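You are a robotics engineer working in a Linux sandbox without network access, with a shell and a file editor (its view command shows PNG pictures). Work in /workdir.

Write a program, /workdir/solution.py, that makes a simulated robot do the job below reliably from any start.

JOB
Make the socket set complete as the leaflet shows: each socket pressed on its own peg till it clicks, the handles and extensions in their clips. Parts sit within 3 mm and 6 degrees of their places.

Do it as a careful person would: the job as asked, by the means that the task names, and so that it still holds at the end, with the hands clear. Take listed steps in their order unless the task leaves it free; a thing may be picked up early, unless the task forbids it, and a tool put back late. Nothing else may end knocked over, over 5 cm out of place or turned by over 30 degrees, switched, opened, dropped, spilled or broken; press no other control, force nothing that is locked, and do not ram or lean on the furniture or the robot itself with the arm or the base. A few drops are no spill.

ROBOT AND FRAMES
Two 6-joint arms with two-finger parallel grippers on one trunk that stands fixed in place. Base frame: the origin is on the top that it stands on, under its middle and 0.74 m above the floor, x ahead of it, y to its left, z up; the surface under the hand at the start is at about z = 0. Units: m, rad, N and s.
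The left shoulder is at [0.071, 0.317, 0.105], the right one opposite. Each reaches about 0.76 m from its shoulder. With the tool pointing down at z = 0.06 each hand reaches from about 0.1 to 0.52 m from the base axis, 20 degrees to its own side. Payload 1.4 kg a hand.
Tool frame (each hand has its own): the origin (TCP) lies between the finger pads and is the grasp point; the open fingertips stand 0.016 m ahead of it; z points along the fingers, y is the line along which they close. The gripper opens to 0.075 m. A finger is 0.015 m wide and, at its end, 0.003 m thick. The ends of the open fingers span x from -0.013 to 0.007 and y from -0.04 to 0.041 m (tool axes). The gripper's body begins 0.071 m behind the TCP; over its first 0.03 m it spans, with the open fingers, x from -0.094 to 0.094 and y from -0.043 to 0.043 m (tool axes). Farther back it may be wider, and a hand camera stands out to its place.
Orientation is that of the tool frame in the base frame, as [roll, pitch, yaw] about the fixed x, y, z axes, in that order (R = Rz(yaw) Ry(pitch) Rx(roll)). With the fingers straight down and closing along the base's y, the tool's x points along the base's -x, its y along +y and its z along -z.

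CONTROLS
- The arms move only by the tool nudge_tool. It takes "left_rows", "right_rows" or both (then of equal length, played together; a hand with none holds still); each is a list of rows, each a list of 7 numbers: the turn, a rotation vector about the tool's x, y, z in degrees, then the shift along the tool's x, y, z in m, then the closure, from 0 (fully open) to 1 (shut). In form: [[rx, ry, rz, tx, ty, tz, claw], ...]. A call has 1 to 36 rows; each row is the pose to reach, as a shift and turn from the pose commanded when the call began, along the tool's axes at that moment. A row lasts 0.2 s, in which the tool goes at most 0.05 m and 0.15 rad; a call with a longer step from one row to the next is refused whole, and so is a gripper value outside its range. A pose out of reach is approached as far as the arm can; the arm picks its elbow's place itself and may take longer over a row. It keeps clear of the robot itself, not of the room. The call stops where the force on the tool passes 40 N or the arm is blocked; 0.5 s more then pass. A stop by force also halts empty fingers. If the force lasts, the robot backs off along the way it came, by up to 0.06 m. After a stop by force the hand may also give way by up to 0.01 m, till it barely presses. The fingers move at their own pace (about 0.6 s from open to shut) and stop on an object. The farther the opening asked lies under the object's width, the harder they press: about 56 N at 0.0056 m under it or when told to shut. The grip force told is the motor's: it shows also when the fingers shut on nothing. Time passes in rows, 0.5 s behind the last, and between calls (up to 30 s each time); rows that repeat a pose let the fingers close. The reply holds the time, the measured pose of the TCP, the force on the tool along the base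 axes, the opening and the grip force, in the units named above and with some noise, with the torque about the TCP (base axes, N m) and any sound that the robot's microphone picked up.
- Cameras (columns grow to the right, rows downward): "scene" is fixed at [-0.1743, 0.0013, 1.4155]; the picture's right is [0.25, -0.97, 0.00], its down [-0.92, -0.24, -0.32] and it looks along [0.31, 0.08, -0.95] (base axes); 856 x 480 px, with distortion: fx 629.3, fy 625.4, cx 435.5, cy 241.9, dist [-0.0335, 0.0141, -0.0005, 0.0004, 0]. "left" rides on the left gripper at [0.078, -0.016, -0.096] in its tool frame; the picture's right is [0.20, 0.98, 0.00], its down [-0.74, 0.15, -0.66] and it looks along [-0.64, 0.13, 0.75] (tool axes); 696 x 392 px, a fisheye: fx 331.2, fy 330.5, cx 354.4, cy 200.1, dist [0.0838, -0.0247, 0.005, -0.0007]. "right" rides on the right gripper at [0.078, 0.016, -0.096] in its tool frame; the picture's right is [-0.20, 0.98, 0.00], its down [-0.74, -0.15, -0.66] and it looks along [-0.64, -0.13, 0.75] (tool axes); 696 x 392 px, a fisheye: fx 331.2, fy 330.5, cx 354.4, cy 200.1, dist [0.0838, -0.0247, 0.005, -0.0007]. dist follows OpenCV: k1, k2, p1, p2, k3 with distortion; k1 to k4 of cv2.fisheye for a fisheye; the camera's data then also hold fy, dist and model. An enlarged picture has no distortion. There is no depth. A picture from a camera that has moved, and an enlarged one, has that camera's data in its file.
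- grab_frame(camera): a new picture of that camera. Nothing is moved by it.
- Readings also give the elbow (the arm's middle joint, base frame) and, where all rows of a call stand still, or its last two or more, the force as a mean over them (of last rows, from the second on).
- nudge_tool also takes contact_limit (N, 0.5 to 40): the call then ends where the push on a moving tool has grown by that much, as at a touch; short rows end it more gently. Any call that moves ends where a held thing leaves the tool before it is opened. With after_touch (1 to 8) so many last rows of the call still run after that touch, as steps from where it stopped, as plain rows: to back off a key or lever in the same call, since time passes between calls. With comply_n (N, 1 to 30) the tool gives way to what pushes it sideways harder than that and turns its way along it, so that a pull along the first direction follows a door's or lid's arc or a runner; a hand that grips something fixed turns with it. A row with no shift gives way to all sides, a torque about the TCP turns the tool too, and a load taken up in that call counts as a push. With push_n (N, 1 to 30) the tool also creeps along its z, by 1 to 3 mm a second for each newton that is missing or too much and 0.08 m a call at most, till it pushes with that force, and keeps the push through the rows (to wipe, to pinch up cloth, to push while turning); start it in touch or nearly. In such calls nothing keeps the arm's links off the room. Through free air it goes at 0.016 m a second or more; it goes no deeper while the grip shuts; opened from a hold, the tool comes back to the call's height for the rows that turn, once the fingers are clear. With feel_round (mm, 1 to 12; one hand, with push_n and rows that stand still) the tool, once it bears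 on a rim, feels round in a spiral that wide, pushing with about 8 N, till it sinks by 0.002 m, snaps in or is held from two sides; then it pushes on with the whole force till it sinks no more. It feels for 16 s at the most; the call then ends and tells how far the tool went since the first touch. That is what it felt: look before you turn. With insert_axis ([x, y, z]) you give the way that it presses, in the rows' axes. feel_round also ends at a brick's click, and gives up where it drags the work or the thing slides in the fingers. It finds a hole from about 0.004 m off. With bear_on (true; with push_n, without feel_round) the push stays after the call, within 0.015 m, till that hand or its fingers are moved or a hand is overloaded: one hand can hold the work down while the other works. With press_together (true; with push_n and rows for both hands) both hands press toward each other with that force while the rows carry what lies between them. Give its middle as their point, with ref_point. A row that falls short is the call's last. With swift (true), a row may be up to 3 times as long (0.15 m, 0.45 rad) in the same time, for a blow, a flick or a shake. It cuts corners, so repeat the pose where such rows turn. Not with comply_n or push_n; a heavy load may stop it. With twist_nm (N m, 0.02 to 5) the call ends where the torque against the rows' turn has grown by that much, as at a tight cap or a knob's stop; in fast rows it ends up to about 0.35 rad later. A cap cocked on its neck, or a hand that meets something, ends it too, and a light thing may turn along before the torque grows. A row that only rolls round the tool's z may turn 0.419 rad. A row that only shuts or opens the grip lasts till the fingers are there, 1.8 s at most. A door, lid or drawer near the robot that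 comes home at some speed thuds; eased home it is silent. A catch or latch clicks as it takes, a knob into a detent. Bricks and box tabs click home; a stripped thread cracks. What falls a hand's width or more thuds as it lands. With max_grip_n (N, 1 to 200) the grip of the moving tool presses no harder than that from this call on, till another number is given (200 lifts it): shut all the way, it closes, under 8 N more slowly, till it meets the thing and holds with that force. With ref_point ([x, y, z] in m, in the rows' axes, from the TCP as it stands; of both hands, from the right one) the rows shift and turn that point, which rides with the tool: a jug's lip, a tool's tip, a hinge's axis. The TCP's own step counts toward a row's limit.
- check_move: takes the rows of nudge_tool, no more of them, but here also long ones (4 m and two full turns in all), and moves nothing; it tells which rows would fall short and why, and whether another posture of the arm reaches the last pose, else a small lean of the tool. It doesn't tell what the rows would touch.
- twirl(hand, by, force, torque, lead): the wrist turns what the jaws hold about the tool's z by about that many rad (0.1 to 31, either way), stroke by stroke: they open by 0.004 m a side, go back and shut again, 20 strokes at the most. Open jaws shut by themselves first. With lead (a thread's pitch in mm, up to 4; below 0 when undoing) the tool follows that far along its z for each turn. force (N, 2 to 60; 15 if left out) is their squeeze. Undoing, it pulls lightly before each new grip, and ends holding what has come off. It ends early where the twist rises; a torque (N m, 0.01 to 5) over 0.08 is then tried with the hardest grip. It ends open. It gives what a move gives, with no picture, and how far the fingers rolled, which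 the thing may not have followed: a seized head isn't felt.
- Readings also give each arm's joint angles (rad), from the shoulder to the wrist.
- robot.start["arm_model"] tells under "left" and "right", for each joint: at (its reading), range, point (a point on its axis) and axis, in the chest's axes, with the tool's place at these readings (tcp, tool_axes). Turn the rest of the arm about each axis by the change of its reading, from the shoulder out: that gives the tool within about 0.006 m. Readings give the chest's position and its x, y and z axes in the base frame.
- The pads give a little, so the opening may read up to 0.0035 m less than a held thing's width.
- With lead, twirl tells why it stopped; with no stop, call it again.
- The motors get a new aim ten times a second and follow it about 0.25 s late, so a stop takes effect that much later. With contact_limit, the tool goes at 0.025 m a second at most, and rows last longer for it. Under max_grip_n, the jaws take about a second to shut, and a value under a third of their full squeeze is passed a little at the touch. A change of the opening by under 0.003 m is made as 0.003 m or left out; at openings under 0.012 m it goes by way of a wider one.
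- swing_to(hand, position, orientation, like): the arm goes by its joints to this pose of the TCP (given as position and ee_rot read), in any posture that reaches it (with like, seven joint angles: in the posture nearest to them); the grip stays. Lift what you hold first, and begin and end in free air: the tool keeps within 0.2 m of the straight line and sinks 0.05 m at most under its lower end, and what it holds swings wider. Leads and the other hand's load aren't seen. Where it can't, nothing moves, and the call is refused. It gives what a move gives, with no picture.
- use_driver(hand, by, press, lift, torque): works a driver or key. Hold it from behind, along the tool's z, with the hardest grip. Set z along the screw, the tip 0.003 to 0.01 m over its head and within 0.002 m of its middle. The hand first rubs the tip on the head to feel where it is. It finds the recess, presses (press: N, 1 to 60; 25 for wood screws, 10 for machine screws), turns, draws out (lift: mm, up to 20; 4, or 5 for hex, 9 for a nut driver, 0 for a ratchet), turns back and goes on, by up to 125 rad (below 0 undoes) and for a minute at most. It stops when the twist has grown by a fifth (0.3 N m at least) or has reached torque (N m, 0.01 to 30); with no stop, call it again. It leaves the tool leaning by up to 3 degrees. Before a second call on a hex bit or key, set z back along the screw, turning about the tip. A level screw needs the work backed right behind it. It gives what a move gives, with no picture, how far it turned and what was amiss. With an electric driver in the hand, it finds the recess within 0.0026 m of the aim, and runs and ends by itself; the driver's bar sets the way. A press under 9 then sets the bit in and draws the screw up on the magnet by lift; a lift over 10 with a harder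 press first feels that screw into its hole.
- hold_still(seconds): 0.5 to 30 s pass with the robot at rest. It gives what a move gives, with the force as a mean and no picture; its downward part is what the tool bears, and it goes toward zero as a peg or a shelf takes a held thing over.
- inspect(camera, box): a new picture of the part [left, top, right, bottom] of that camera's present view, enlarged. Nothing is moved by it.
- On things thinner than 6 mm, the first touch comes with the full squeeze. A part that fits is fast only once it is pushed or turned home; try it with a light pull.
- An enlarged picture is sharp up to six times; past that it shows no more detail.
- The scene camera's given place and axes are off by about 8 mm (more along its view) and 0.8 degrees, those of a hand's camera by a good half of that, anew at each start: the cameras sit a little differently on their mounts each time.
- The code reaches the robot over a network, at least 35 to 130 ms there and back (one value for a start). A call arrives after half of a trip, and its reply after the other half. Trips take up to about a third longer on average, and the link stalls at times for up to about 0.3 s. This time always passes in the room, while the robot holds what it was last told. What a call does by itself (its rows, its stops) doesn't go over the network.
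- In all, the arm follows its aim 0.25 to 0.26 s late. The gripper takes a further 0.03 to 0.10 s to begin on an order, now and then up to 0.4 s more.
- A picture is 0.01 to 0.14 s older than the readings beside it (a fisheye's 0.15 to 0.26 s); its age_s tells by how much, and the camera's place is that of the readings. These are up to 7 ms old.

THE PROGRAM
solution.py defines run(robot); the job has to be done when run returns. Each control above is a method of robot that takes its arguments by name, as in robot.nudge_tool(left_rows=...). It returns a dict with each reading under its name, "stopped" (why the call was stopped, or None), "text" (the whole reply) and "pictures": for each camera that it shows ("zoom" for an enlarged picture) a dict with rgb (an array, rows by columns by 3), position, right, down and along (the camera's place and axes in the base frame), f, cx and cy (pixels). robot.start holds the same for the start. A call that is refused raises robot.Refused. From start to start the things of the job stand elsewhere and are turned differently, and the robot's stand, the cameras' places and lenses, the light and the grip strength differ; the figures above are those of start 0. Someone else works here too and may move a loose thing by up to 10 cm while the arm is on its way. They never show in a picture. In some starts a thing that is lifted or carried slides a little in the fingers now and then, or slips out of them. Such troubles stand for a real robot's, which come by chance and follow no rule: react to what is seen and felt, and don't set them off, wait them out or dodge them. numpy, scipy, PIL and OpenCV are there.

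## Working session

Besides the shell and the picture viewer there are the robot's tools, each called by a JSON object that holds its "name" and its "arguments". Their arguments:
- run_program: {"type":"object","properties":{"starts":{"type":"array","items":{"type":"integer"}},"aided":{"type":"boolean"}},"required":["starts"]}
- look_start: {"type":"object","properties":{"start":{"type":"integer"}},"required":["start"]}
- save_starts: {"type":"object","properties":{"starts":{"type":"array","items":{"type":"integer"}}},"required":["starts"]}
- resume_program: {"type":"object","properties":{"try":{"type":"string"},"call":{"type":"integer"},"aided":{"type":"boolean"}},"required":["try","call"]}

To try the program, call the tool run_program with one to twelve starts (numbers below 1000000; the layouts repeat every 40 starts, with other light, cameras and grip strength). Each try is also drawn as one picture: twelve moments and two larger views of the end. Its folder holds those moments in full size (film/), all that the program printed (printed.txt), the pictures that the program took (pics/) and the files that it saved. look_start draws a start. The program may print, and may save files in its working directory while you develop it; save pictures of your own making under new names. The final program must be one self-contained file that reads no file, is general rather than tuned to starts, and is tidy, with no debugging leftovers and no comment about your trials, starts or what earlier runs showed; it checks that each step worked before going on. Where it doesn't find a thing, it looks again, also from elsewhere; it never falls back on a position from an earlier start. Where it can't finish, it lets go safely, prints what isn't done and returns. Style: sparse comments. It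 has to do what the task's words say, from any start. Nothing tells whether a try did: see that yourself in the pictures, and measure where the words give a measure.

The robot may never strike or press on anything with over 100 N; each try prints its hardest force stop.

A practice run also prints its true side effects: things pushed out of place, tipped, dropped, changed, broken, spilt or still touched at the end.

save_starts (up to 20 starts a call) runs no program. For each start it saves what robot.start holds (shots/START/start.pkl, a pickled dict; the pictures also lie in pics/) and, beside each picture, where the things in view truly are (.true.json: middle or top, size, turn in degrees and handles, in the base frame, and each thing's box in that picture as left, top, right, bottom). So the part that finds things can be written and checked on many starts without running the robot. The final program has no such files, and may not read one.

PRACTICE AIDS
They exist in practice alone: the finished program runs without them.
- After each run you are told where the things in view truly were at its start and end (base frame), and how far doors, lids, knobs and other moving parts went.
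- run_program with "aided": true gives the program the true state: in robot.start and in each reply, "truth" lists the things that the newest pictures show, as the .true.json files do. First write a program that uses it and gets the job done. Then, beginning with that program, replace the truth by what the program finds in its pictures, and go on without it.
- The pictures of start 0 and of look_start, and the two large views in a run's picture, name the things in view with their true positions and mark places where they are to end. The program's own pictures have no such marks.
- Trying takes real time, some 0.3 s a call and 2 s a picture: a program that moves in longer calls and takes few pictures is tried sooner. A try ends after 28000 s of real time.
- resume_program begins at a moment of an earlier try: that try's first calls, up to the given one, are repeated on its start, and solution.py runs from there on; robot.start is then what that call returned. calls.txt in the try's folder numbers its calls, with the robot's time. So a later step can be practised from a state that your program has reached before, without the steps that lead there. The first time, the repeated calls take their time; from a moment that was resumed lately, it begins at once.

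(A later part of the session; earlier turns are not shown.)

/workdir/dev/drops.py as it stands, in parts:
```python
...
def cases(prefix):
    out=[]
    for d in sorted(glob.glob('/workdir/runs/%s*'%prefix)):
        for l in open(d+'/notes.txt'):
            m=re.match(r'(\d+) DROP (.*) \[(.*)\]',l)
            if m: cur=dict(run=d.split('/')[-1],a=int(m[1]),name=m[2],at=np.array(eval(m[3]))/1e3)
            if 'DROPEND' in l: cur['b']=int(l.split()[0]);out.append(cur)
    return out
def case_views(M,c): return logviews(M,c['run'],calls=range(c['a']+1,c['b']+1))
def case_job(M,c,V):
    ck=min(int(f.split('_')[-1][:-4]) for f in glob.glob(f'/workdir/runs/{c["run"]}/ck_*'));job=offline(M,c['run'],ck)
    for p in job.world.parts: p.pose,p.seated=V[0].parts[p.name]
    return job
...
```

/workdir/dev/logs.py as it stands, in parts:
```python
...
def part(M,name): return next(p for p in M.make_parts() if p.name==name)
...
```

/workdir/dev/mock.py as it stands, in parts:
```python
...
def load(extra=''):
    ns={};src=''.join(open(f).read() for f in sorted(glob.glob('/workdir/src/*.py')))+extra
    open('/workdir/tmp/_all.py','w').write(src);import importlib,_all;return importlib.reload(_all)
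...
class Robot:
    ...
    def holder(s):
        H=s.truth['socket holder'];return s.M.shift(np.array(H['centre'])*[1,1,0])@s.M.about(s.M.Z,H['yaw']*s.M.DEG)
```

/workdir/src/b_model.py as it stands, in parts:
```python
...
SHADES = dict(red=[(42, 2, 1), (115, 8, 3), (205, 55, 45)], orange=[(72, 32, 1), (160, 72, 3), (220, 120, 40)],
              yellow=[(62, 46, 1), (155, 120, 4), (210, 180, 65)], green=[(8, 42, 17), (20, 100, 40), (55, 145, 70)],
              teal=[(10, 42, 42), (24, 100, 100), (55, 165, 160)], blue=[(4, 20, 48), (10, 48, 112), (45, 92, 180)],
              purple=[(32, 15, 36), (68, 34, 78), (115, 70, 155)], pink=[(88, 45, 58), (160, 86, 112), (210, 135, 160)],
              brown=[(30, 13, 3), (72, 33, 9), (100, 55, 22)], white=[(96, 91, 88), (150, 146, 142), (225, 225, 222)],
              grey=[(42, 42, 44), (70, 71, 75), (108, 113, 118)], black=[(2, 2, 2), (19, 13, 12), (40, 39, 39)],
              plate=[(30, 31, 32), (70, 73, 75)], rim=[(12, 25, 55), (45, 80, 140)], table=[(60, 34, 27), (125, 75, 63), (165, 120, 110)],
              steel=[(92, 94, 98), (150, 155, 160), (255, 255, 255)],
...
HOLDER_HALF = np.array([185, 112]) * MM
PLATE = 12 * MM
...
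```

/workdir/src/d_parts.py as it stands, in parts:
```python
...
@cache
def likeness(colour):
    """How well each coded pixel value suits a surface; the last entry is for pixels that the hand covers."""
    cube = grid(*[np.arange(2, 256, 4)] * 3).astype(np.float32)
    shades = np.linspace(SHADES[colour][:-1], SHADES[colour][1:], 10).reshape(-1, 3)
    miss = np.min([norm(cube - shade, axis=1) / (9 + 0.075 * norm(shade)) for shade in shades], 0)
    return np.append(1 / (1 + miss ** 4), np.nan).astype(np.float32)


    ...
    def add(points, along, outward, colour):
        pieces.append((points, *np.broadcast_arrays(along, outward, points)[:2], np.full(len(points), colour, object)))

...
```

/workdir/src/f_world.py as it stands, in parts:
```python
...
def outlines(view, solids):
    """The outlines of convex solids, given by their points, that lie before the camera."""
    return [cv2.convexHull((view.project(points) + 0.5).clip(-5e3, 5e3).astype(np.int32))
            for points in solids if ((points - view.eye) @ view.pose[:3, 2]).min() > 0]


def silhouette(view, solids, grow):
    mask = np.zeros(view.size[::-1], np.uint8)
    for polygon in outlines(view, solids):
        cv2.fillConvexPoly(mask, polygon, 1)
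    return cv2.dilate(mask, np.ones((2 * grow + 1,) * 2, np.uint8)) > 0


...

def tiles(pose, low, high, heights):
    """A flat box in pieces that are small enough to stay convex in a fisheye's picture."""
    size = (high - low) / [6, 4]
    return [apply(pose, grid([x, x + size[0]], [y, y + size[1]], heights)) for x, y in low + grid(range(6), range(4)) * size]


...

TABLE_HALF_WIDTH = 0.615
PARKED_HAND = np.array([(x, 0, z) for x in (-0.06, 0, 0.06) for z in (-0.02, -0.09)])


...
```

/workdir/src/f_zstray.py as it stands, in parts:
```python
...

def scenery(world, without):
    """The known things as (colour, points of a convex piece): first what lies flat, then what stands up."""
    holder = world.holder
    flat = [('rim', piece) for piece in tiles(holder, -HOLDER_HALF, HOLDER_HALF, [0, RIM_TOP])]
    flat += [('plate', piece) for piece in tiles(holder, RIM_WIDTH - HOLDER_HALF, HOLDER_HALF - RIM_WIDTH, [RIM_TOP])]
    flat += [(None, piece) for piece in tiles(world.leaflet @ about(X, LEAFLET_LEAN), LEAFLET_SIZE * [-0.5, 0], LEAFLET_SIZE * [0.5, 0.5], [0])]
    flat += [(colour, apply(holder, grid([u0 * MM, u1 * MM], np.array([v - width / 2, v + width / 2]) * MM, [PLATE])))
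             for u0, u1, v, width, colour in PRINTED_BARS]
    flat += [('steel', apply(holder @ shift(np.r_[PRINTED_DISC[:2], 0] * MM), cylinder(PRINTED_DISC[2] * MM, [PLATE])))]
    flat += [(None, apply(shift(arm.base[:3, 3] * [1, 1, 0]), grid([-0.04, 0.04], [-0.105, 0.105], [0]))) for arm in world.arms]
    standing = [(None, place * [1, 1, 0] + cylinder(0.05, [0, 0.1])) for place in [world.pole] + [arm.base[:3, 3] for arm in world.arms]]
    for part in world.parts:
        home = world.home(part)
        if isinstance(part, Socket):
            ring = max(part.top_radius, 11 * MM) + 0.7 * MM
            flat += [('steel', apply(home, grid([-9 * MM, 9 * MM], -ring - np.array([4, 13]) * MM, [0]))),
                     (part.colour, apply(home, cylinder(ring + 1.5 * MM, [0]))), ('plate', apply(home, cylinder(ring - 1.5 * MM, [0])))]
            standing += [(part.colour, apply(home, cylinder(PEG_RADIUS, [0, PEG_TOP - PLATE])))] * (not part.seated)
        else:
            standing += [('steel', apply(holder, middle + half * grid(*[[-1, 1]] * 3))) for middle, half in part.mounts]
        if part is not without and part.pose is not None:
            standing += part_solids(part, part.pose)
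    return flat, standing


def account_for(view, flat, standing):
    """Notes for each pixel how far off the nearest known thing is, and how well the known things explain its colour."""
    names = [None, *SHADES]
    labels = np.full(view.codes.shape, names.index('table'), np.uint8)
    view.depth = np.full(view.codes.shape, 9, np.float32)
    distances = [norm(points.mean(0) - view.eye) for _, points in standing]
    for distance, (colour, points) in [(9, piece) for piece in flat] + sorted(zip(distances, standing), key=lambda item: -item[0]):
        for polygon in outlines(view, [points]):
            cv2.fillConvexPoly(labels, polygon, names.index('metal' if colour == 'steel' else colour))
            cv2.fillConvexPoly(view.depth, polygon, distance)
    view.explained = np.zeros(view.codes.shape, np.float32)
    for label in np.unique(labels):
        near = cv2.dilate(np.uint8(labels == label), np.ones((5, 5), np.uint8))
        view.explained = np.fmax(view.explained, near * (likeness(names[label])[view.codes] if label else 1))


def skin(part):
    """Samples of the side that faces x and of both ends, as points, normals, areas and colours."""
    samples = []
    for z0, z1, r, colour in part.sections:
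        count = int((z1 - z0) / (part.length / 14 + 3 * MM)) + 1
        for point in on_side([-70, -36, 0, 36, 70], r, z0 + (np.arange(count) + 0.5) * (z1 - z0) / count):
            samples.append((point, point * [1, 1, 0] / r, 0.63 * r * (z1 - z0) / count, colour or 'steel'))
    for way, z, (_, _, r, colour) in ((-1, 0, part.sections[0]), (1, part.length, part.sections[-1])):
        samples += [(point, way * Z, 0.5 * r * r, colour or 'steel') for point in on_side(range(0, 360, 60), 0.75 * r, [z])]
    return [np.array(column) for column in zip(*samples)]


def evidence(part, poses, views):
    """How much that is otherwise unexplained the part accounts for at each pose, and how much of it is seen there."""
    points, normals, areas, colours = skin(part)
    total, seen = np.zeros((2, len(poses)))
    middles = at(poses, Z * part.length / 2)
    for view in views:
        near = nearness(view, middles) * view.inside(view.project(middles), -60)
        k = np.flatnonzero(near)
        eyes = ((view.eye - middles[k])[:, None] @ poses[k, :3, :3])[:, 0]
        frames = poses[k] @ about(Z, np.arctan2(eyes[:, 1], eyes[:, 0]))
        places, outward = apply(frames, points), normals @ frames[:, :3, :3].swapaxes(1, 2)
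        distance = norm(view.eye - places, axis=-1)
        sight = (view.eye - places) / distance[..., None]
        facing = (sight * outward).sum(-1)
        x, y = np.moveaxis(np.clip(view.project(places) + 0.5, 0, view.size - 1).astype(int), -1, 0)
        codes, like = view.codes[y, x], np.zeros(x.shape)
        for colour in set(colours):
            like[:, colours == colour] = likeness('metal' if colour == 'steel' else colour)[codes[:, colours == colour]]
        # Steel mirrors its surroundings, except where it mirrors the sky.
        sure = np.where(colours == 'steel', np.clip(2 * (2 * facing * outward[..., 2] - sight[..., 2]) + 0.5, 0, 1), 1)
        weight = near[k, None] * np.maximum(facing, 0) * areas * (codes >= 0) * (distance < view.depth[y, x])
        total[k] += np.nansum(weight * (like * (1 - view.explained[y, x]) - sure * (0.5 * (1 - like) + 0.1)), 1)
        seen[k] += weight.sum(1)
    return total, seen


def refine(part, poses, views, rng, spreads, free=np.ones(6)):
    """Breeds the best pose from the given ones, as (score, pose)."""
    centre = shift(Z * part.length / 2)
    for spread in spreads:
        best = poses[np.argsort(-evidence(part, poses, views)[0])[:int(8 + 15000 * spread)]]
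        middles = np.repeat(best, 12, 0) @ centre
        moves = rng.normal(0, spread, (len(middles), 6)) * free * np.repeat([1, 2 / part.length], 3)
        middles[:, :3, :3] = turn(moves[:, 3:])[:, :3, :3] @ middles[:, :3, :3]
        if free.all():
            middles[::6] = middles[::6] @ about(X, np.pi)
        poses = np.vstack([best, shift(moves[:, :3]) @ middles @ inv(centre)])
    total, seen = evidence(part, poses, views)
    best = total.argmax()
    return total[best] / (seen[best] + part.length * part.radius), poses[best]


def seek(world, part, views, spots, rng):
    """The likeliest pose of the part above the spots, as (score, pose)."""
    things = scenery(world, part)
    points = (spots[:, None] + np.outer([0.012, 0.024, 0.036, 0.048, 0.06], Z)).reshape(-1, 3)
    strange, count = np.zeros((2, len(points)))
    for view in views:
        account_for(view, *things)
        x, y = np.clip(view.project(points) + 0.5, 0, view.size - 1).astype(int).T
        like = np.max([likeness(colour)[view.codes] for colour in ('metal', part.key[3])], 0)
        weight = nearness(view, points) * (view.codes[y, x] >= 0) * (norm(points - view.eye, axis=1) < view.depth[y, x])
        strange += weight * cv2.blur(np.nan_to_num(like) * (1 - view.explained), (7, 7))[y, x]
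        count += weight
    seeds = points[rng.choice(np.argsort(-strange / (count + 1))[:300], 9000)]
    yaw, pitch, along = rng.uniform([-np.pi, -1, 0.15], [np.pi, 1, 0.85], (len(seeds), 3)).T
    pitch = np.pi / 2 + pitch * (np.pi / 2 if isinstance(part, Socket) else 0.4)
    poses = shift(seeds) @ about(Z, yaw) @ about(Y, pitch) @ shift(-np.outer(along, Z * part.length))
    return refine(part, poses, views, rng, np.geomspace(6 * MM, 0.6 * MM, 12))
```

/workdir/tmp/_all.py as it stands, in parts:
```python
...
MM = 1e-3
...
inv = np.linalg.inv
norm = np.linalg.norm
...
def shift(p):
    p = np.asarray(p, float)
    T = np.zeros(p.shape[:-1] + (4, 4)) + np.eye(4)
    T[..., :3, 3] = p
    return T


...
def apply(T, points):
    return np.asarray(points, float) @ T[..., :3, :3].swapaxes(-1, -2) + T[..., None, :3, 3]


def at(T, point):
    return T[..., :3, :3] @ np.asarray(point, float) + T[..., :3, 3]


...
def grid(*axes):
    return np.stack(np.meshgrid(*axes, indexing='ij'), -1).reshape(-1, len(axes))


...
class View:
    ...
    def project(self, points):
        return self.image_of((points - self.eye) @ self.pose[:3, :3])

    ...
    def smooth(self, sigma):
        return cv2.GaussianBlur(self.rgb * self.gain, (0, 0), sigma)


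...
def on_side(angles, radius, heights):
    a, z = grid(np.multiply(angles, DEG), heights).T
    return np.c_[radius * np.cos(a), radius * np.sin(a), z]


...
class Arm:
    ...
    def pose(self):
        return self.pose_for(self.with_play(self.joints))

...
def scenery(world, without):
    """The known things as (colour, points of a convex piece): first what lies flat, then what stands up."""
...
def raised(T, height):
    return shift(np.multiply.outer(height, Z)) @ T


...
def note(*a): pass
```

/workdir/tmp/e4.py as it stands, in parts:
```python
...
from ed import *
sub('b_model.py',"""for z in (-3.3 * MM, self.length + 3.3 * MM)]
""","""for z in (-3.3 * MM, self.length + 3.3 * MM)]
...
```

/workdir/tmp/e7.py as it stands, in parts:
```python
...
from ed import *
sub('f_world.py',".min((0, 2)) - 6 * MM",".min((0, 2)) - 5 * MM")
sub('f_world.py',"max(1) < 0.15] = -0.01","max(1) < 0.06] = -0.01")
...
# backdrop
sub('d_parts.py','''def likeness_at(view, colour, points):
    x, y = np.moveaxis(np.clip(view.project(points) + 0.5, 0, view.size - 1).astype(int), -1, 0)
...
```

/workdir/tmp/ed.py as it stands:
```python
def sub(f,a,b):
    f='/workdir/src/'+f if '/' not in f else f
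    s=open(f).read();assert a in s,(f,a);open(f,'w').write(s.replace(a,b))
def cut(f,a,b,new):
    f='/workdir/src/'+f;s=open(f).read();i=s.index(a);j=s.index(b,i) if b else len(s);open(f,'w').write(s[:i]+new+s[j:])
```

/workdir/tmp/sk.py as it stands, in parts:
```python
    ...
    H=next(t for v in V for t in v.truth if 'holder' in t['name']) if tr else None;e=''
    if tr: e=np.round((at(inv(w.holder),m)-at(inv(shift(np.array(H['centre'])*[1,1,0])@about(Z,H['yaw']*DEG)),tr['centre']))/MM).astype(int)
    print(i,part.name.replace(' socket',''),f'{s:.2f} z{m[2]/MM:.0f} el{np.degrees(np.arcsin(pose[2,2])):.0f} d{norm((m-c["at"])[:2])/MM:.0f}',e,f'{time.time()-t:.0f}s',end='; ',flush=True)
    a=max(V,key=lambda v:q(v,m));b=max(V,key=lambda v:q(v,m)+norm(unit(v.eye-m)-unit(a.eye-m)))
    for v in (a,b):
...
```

View /workdir/tmp/a.png

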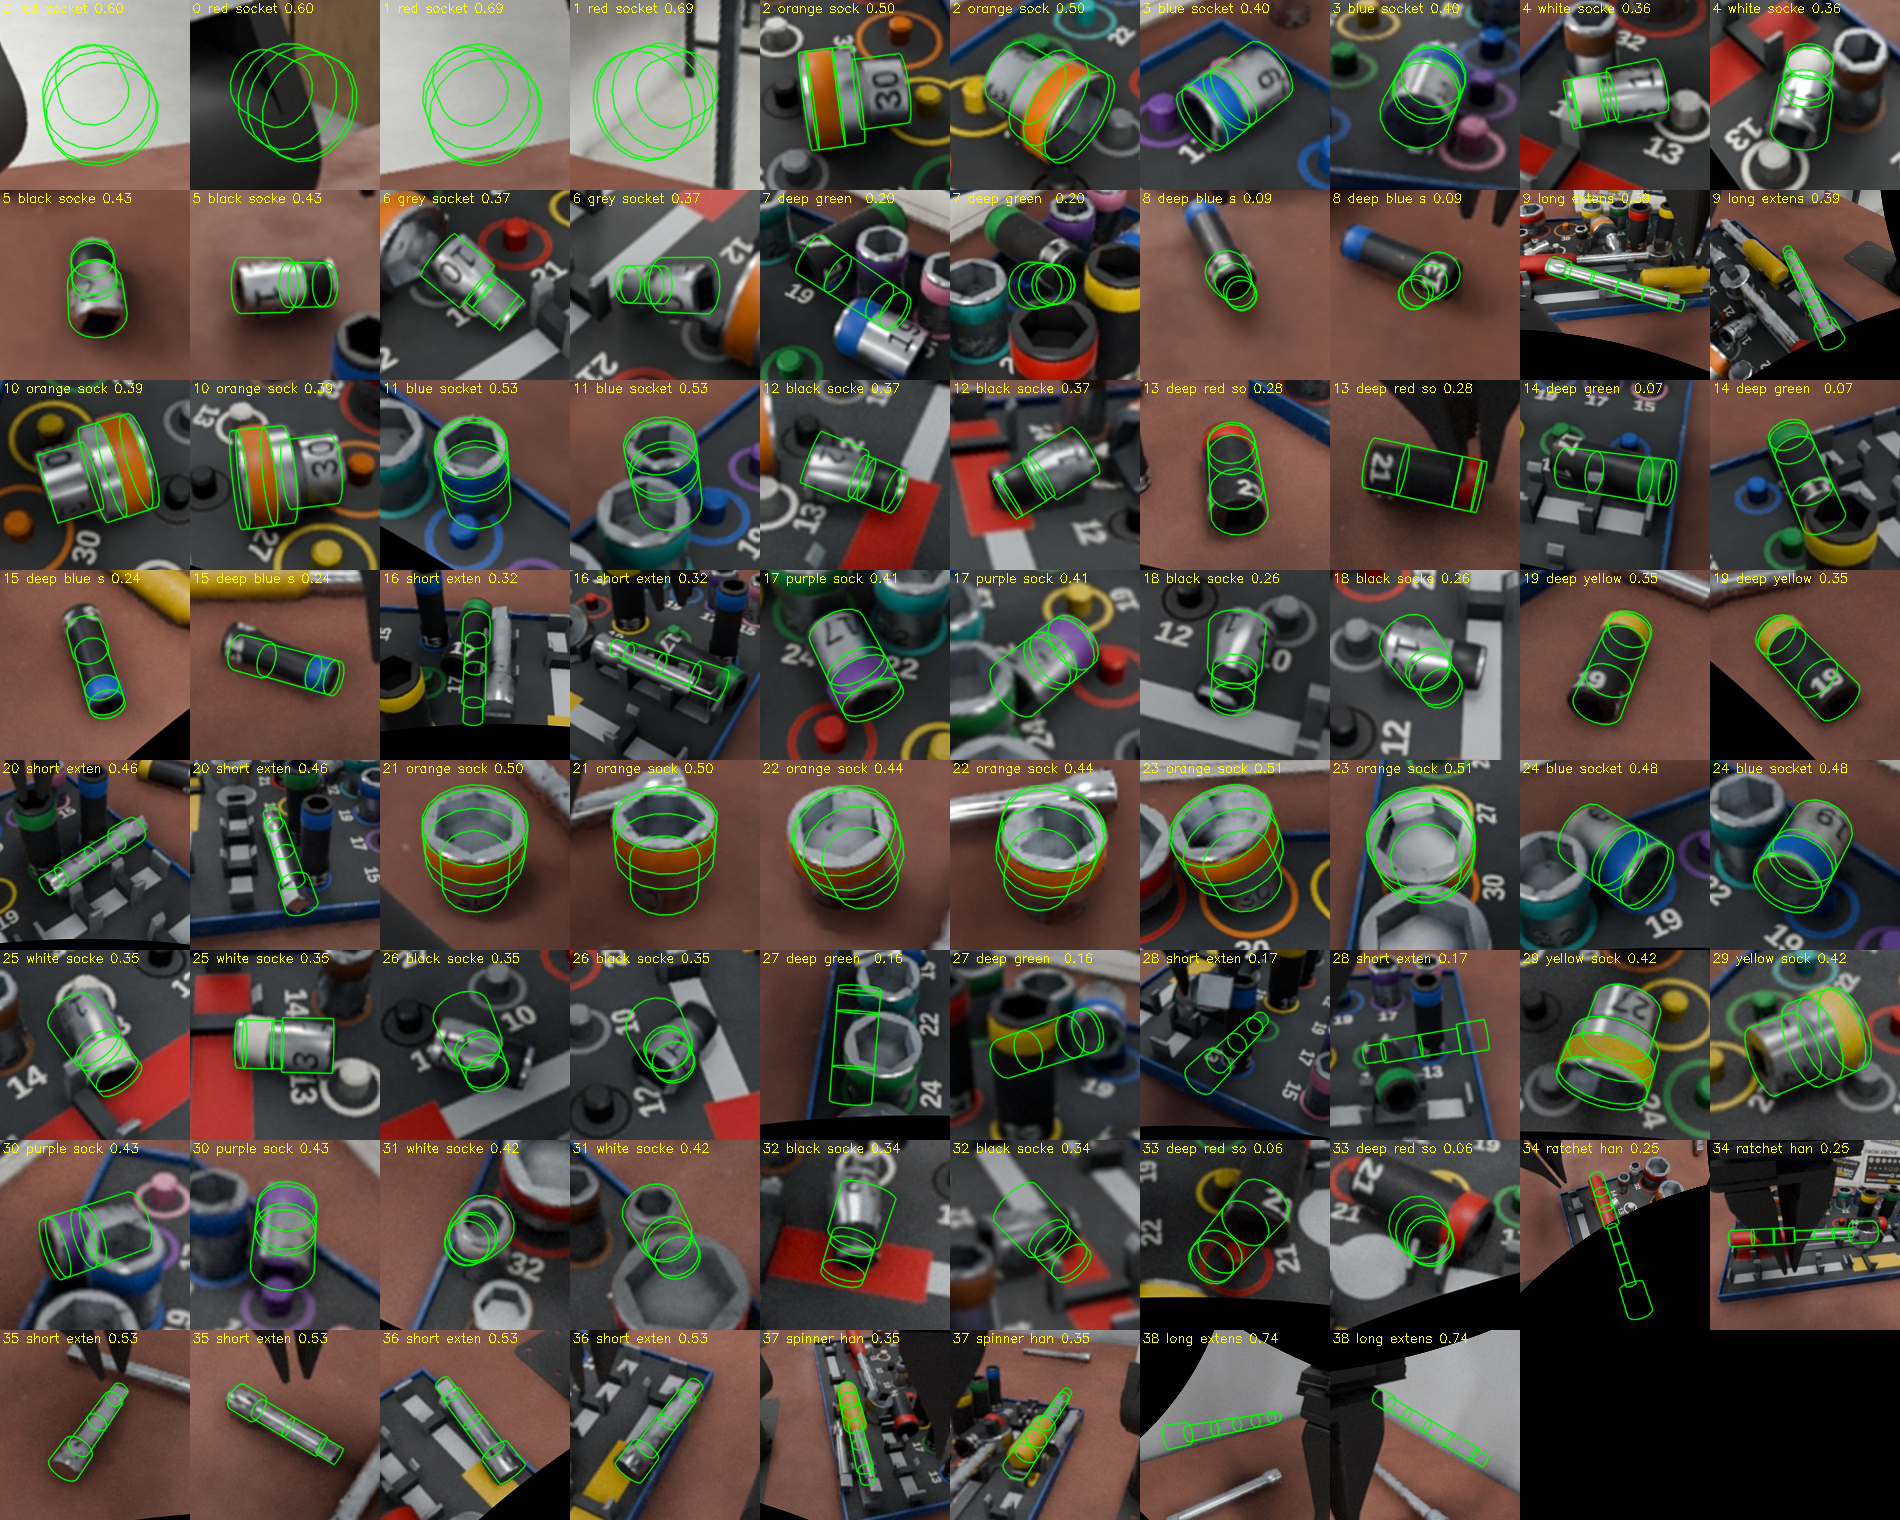

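```bash
cd /workdir && cat > tmp/st.py <<'E'
from sys import path,argv;path[:0]=['/workdir/dev']
from drops import *;import os
M=load('\ndef note(*a): pass');from _all import *
C=cases('041');found=pickle.load(open('/workdir/tmp/found_041.pkl','rb'));pc=lambda a,q=(5,25,50,75,95):np.percentile(a,q).round().astype(int).tolist()
for i in (13,14,15,19,3,17,12,6,4,24,30):
    c=C[i];V=case_views(M,c);job=case_job(M,c,V);w=job.world;part=next(p for p in w.parts if p.name==c['name']);pose=found[i][1]
    part.pose=pose;flat,st=scenery(w,None);pl=[];body=[];band=[];foot=[]
    for v in V:
        im=v.smooth(.6);m=silhouette(v,[p for c_,p in flat if c_=='plate'][:24],0)&~silhouette(v,[p for c_,p in flat+st if c_ not in('plate','rim')],2)&(v.codes>=0)
        if m.sum()>500: pl.append(im[m].mean(1))
        e=at(inv(pose),v.eye);f=np.degrees(np.arctan2(e[1],e[0]))
        if np.hypot(e[0],e[1])<abs(e[2]): continue
        for L,k in ((foot,0),(body,1),(band,2)):
            z0,z1,r,_=part.sections[k];px=v.project(apply(pose,on_side(f+np.arange(-50,51,10),r,np.linspace(z0*.7+z1*.3,z0*.3+z1*.7,4))));x,y=np.clip(px+.5,0,v.size-1).astype(int).T
            L.extend(im[y,x][v.codes[y,x]>=0])
    band=np.array(band);o=band[np.argsort(band.sum(1))]
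    print(i,part.name,'plate',pc(np.concatenate(pl),(1,5,25,50,75,95)) if pl else '',[int(np.median(p)) for p in pl],'foot',pc(np.mean(foot,1)),'body',pc(np.mean(body,1)),'band',[o[int(len(o)*a):int(len(o)*(a+.06))].mean(0).round().astype(int).tolist() for a in(.1,.5,.75,.92)])
E
python tmp/st.py
```

```text
13 deep red socket plate [22, 31, 51, 63, 71, 81] [59, 57, 62, 64, 70, 59] foot [21, 42, 73, 121, 167] body [12, 23, 34, 47, 78] band [[108, 13, 7], [180, 40, 23], [187, 62, 49], [212, 87, 77]]
14 deep green socket plate [17, 27, 45, 54, 61, 75] [58, 54, 47, 59, 58, 50, 47, 55] foot [12, 24, 42, 67, 168] body [11, 27, 37, 42, 84] band [[15, 85, 41], [36, 125, 63], [53, 130, 71], [73, 145, 89]]
15 deep blue socket plate [19, 37, 60, 67, 72, 112] [69, 66, 68, 69, 63] foot [21, 42, 55, 76, 125] body [16, 27, 43, 56, 65] band [[7, 61, 124], [36, 84, 151], [41, 93, 164], [55, 103, 175]]
19 deep yellow socket plate [21, 38, 55, 61, 66, 80] [64, 59, 62, 60, 58] foot [25, 35, 85, 139, 166] body [24, 30, 38, 46, 50] band [[137, 112, 9], [177, 153, 59], [188, 164, 77], [195, 172, 88]]
3 blue socket plate [20, 30, 44, 53, 62, 81] [49, 54, 64, 57, 55, 46, 48, 55, 63] foot [81, 111, 138, 154, 197] body [81, 128, 153, 172, 235] band [[16, 72, 143], [36, 97, 176], [49, 108, 189], [74, 126, 205]]
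17 purple socket plate [19, 31, 46, 56, 63, 70] [48, 52, 62, 58, 62, 61, 55, 49] foot [59, 101, 133, 151, 202] body [47, 117, 141, 161, 220] band [[81, 51, 115], [117, 85, 155], [129, 98, 166], [138, 108, 172]]
12 black socket plate [17, 30, 46, 57, 67, 78] [57, 56, 58, 56, 65, 54, 54, 66, 54] foot [57, 90, 118, 145, 208] body [41, 88, 119, 153, 213] band [[13, 13, 14], [36, 38, 39], [50, 52, 53], [83, 85, 85]]
6 grey socket plate [12, 22, 40, 50, 61, 96] [49, 47, 53, 51, 59, 52, 49, 44] foot [42, 82, 132, 156, 197] body [40, 77, 131, 161, 212] band [[61, 63, 65], [116, 120, 122], [137, 140, 142], [155, 158, 159]]
4 white socket plate [14, 27, 47, 57, 70, 109] [51, 68, 56, 83, 59, 58, 58, 53] foot [51, 103, 146, 171, 235] body [69, 117, 162, 184, 243] band [[132, 131, 126], [195, 193, 189], [209, 208, 204], [222, 221, 217]]
24 blue socket plate [18, 28, 47, 56, 65, 76] [56, 46, 47, 50, 66, 57, 61, 57] foot [42, 65, 91, 118, 144] body [24, 76, 128, 140, 193] band [[5, 43, 90], [14, 80, 153], [40, 97, 168], [72, 115, 179]]
30 purple socket plate [18, 35, 55, 66, 73, 84] [67, 60, 57, 69, 49, 72, 73, 65] foot [44, 76, 108, 139, 205] body [45, 81, 116, 135, 185] band [[45, 43, 58], [105, 77, 136], [119, 104, 140], [138, 125, 156]]
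```

```bash
cd /workdir && python - <<'E'
import sys;sys.path.insert(0,'tmp')
from ed import *
f='d_parts.py'
sub(f,"def likeness(colour):","def likeness(colour, sheen=0):")
sub(f,"""    shades = np.linspace(SHADES[colour][:-1], SHADES[colour][1:], 10).reshape(-1, 3)
""","""    shades = [*SHADES[colour], np.add(SHADES[colour][-1], sheen)]
    shades = np.linspace(shades[:-1], shades[1:], 10).reshape(-1, 3)
""")
sub('b_model.py',"plate=[(30, 31, 32), (70, 73, 75)]","plate=[(42, 43, 44), (50, 52, 53)]")
f='f_zstray.py'
sub(f,"""    flat = [('rim', piece)""","""    flat = [('table', piece) for piece in tiles(shift(Y * holder[1, 3]), *TABLE, [0])]
    flat += [('rim', piece)""")
sub(f,"np.full(view.codes.shape, names.index('table'), np.uint8)","np.zeros(view.codes.shape, np.uint8)")
sub(f,"likeness(names[label])[view.codes]","likeness(names[label], SHEEN)[view.codes]")
sub(f,"likeness(colour)[view.codes] for","likeness(colour, SHEEN)[view.codes] for")
sub(f,"likeness('metal' if colour == 'steel' else colour)[","likeness('metal' if colour == 'steel' else colour, SHEEN)[")
sub(f,"""def scenery(""","""SHEEN = 35


def scenery(""")
sub(f,"""        total[k] += np.nansum(weight * (like * (1 - view.explained[y, x]) - sure * (0.5 * (1 - like) + 0.1)), 1)""",
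"""        total[k] += np.nansum(weight * (like * (1 - view.explained[y, x]) - sure * (0.5 * (1 - like) + 0.1 * (colours == 'steel'))), 1)""")
sub(f,"""(z1 - z0) / count, colour or 'steel'))""","""(z1 - z0) / count, 'metal' if (z0, colour) == (0, 'black') else colour or 'steel'))""")
sub(f,"def refine(part, poses,","""def grounded(world, part, poses):
    \"\"\"The poses, moved to rest on the table, or to lie at most a little above the holder's plate.\"\"\"
    heights, radii = np.array([(z, r) for z0, z1, r, _ in part.sections for z in (z0, z1)]).T
    rings = apply(poses, np.outer(heights, Z))
    outside = (abs(apply(inv(world.holder), rings)[..., :2]) - HOLDER_HALF).max(-1)
    gap = (rings[..., 2] - radii * norm(poses[:, None, :2, 2], axis=-1) - PLATE * (outside < 0)).min(1)
    return raised(poses, np.clip(gap, 0, 0.05 * (outside.min(1) < 0)) - gap)


def refine(world, part, poses,""")
sub(f,"shift(moves[:, :3]) @ middles @ inv(centre)])","grounded(world, part, shift(moves[:, :3]) @ middles @ inv(centre))])")
sub(f,"return refine(part, poses,","return refine(world, part, grounded(world, part, poses),")
sub('f_world.py',"TABLE_HALF_WIDTH = 0.615\n","TABLE_HALF_WIDTH = 0.615\nTABLE = np.array([[-0.04, -0.6], [0.66, 0.6]])\n")
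f='f_world.py'
sub(f,"""    return [cv2.convexHull((view.project(points) + 0.5).clip(-5e3, 5e3).astype(np.int32))
            for points in solids if ((points - view.eye) @ view.pose[:3, 2]).min() > 0]""","""    return [cv2.convexHull((view.project(points) + 0.5).clip(-5e3, 5e3).astype(np.int32))
            for points in solids if ((points - view.eye) @ view.pose[:3, 2]).min() > 0]""")
sub(f,"""def tiles(pose, low, high, heights):""","""def tiles(pose, low, high, heights):""")
sub(f,"""    size = (high - low) / [6, 4]
    return [apply(pose, grid([x, x + size[0]], [y, y + size[1]], heights)) for x, y in low + grid(range(6), range(4)) * size]""",
"""    counts = np.ceil((high - low) / 0.065)
    size = (high - low) / counts
    return [apply(pose, grid([x, x + size[0]], [y, y + size[1]], heights)) for x, y in low + grid(*map(np.arange, counts)) * size]""")
E
python - <<'E'
s=open('/workdir/tmp/sk.py').read()
s=s.replace("/MM).astype(int)\n","/MM).astype(int)\n    if tr and isinstance(part,Tool): e=f\"{e} yaw{(np.degrees(np.arctan2(pose[1,2],pose[0,2]))-tr['yaw']+180)%360-180:.0f}\"\n").replace(",f'{time.time()-t:.0f}s'","")
open('/workdir/tmp/sk.py','w').write(s)
E
rm tmp/found_041.pkl; time timeout 560 python tmp/sk.py 041
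```

```text
0 red 0.40 z22 el21 d31 [0 1 1]; 1 red 0.43 z22 el22 d8 [1 1 1]; 2 orange 0.52 z34 el2 d68 [ 1 -2  1]; 3 blue 0.44 z26 el-2 d33 [0 1 0]; 4 white 0.37 z26 el8 d24 [2 2 3]; 5 black 0.45 z13 el-13 d23 [-1 -1  2]; 6 grey 0.36 z29 el-20 d22 ; 7 deep green 0.38 z31 el-4 d64 ; 8 deep blue 0.51 z11 el-2 d42 ; 9 long extension 0.37 z36 el-8 d14 [ 6 -3  1] yaw0; 10 orange 0.40 z33 el1 d36 [ 0 -2  0]; 11 blue 0.56 z32 el86 d5 [ 0 -1  1]; 12 black 0.46 z23 el-7 d45 [-3 -1  0]; 13 deep red 0.63 z15 el0 d75 ; 14 deep green 0.39 z25 el-1 d46 ; 15 deep blue 0.63 z11 el-1 d56 ; 16 short extension 0.26 z23 el-0 d17 [ 1 15 -8] yaw0; 17 purple 0.51 z26 el-4 d27 [1 0 2]; 18 black 0.26 z23 el-7 d33 [-6  9  0]; 19 deep yellow 0.60 z14 el0 d76 ; 20 short extension 0.45 z28 el-6 d3 [-3 -5  3] yaw175; 21 orange 0.49 z22 el88 d18 [1 0 1]; 22 orange 0.44 z22 el85 d6 [0 5 1]; 23 orange 0.53 z41 el71 d7 [-1 -1  1]; 24 blue 0.52 z35 el11 d20 [ 1  0 -1]; 25 white 0.33 z25 el4 d28 [-3  3  2]; 26 black 0.40 z24 el-10 d39 [-1 -1  1]; 27 deep green 0.29 z34 el14 d35 ; 28 short extension 0.13 z35 el-22 d42 [-183  192   25] yaw-76; 29 yellow 0.42 z32 el-2 d39 [1 0 2]; 30 purple 0.48 z29 el-1 d23 [ 2 -1  2]; 31 white 0.42 z34 el63 d8 [ 4 -6  3]; 32 black 0.44 z23 el-6 d37 [ 0 -1  0]; 33 deep red 0.36 z27 el0 d42 ; 34 ratchet handle 0.27 z37 el-1 d9 [-6  2 -8] yaw1; 35 short extension 0.52 z10 el-2 d17 [2 1 0] yaw3; 36 short extension 0.50 z24 el1 d2 [ 0 -3  0] yaw4; 37 spinner handle 0.40 z41 el7 d7 [-5 -3  3] yaw-0; 38 long extension 0.50 z11 el0 d47 [ 3 -3  1] yaw4; 
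real	1m7.438s
user	1m4.974s
sys	0m2.608s
```

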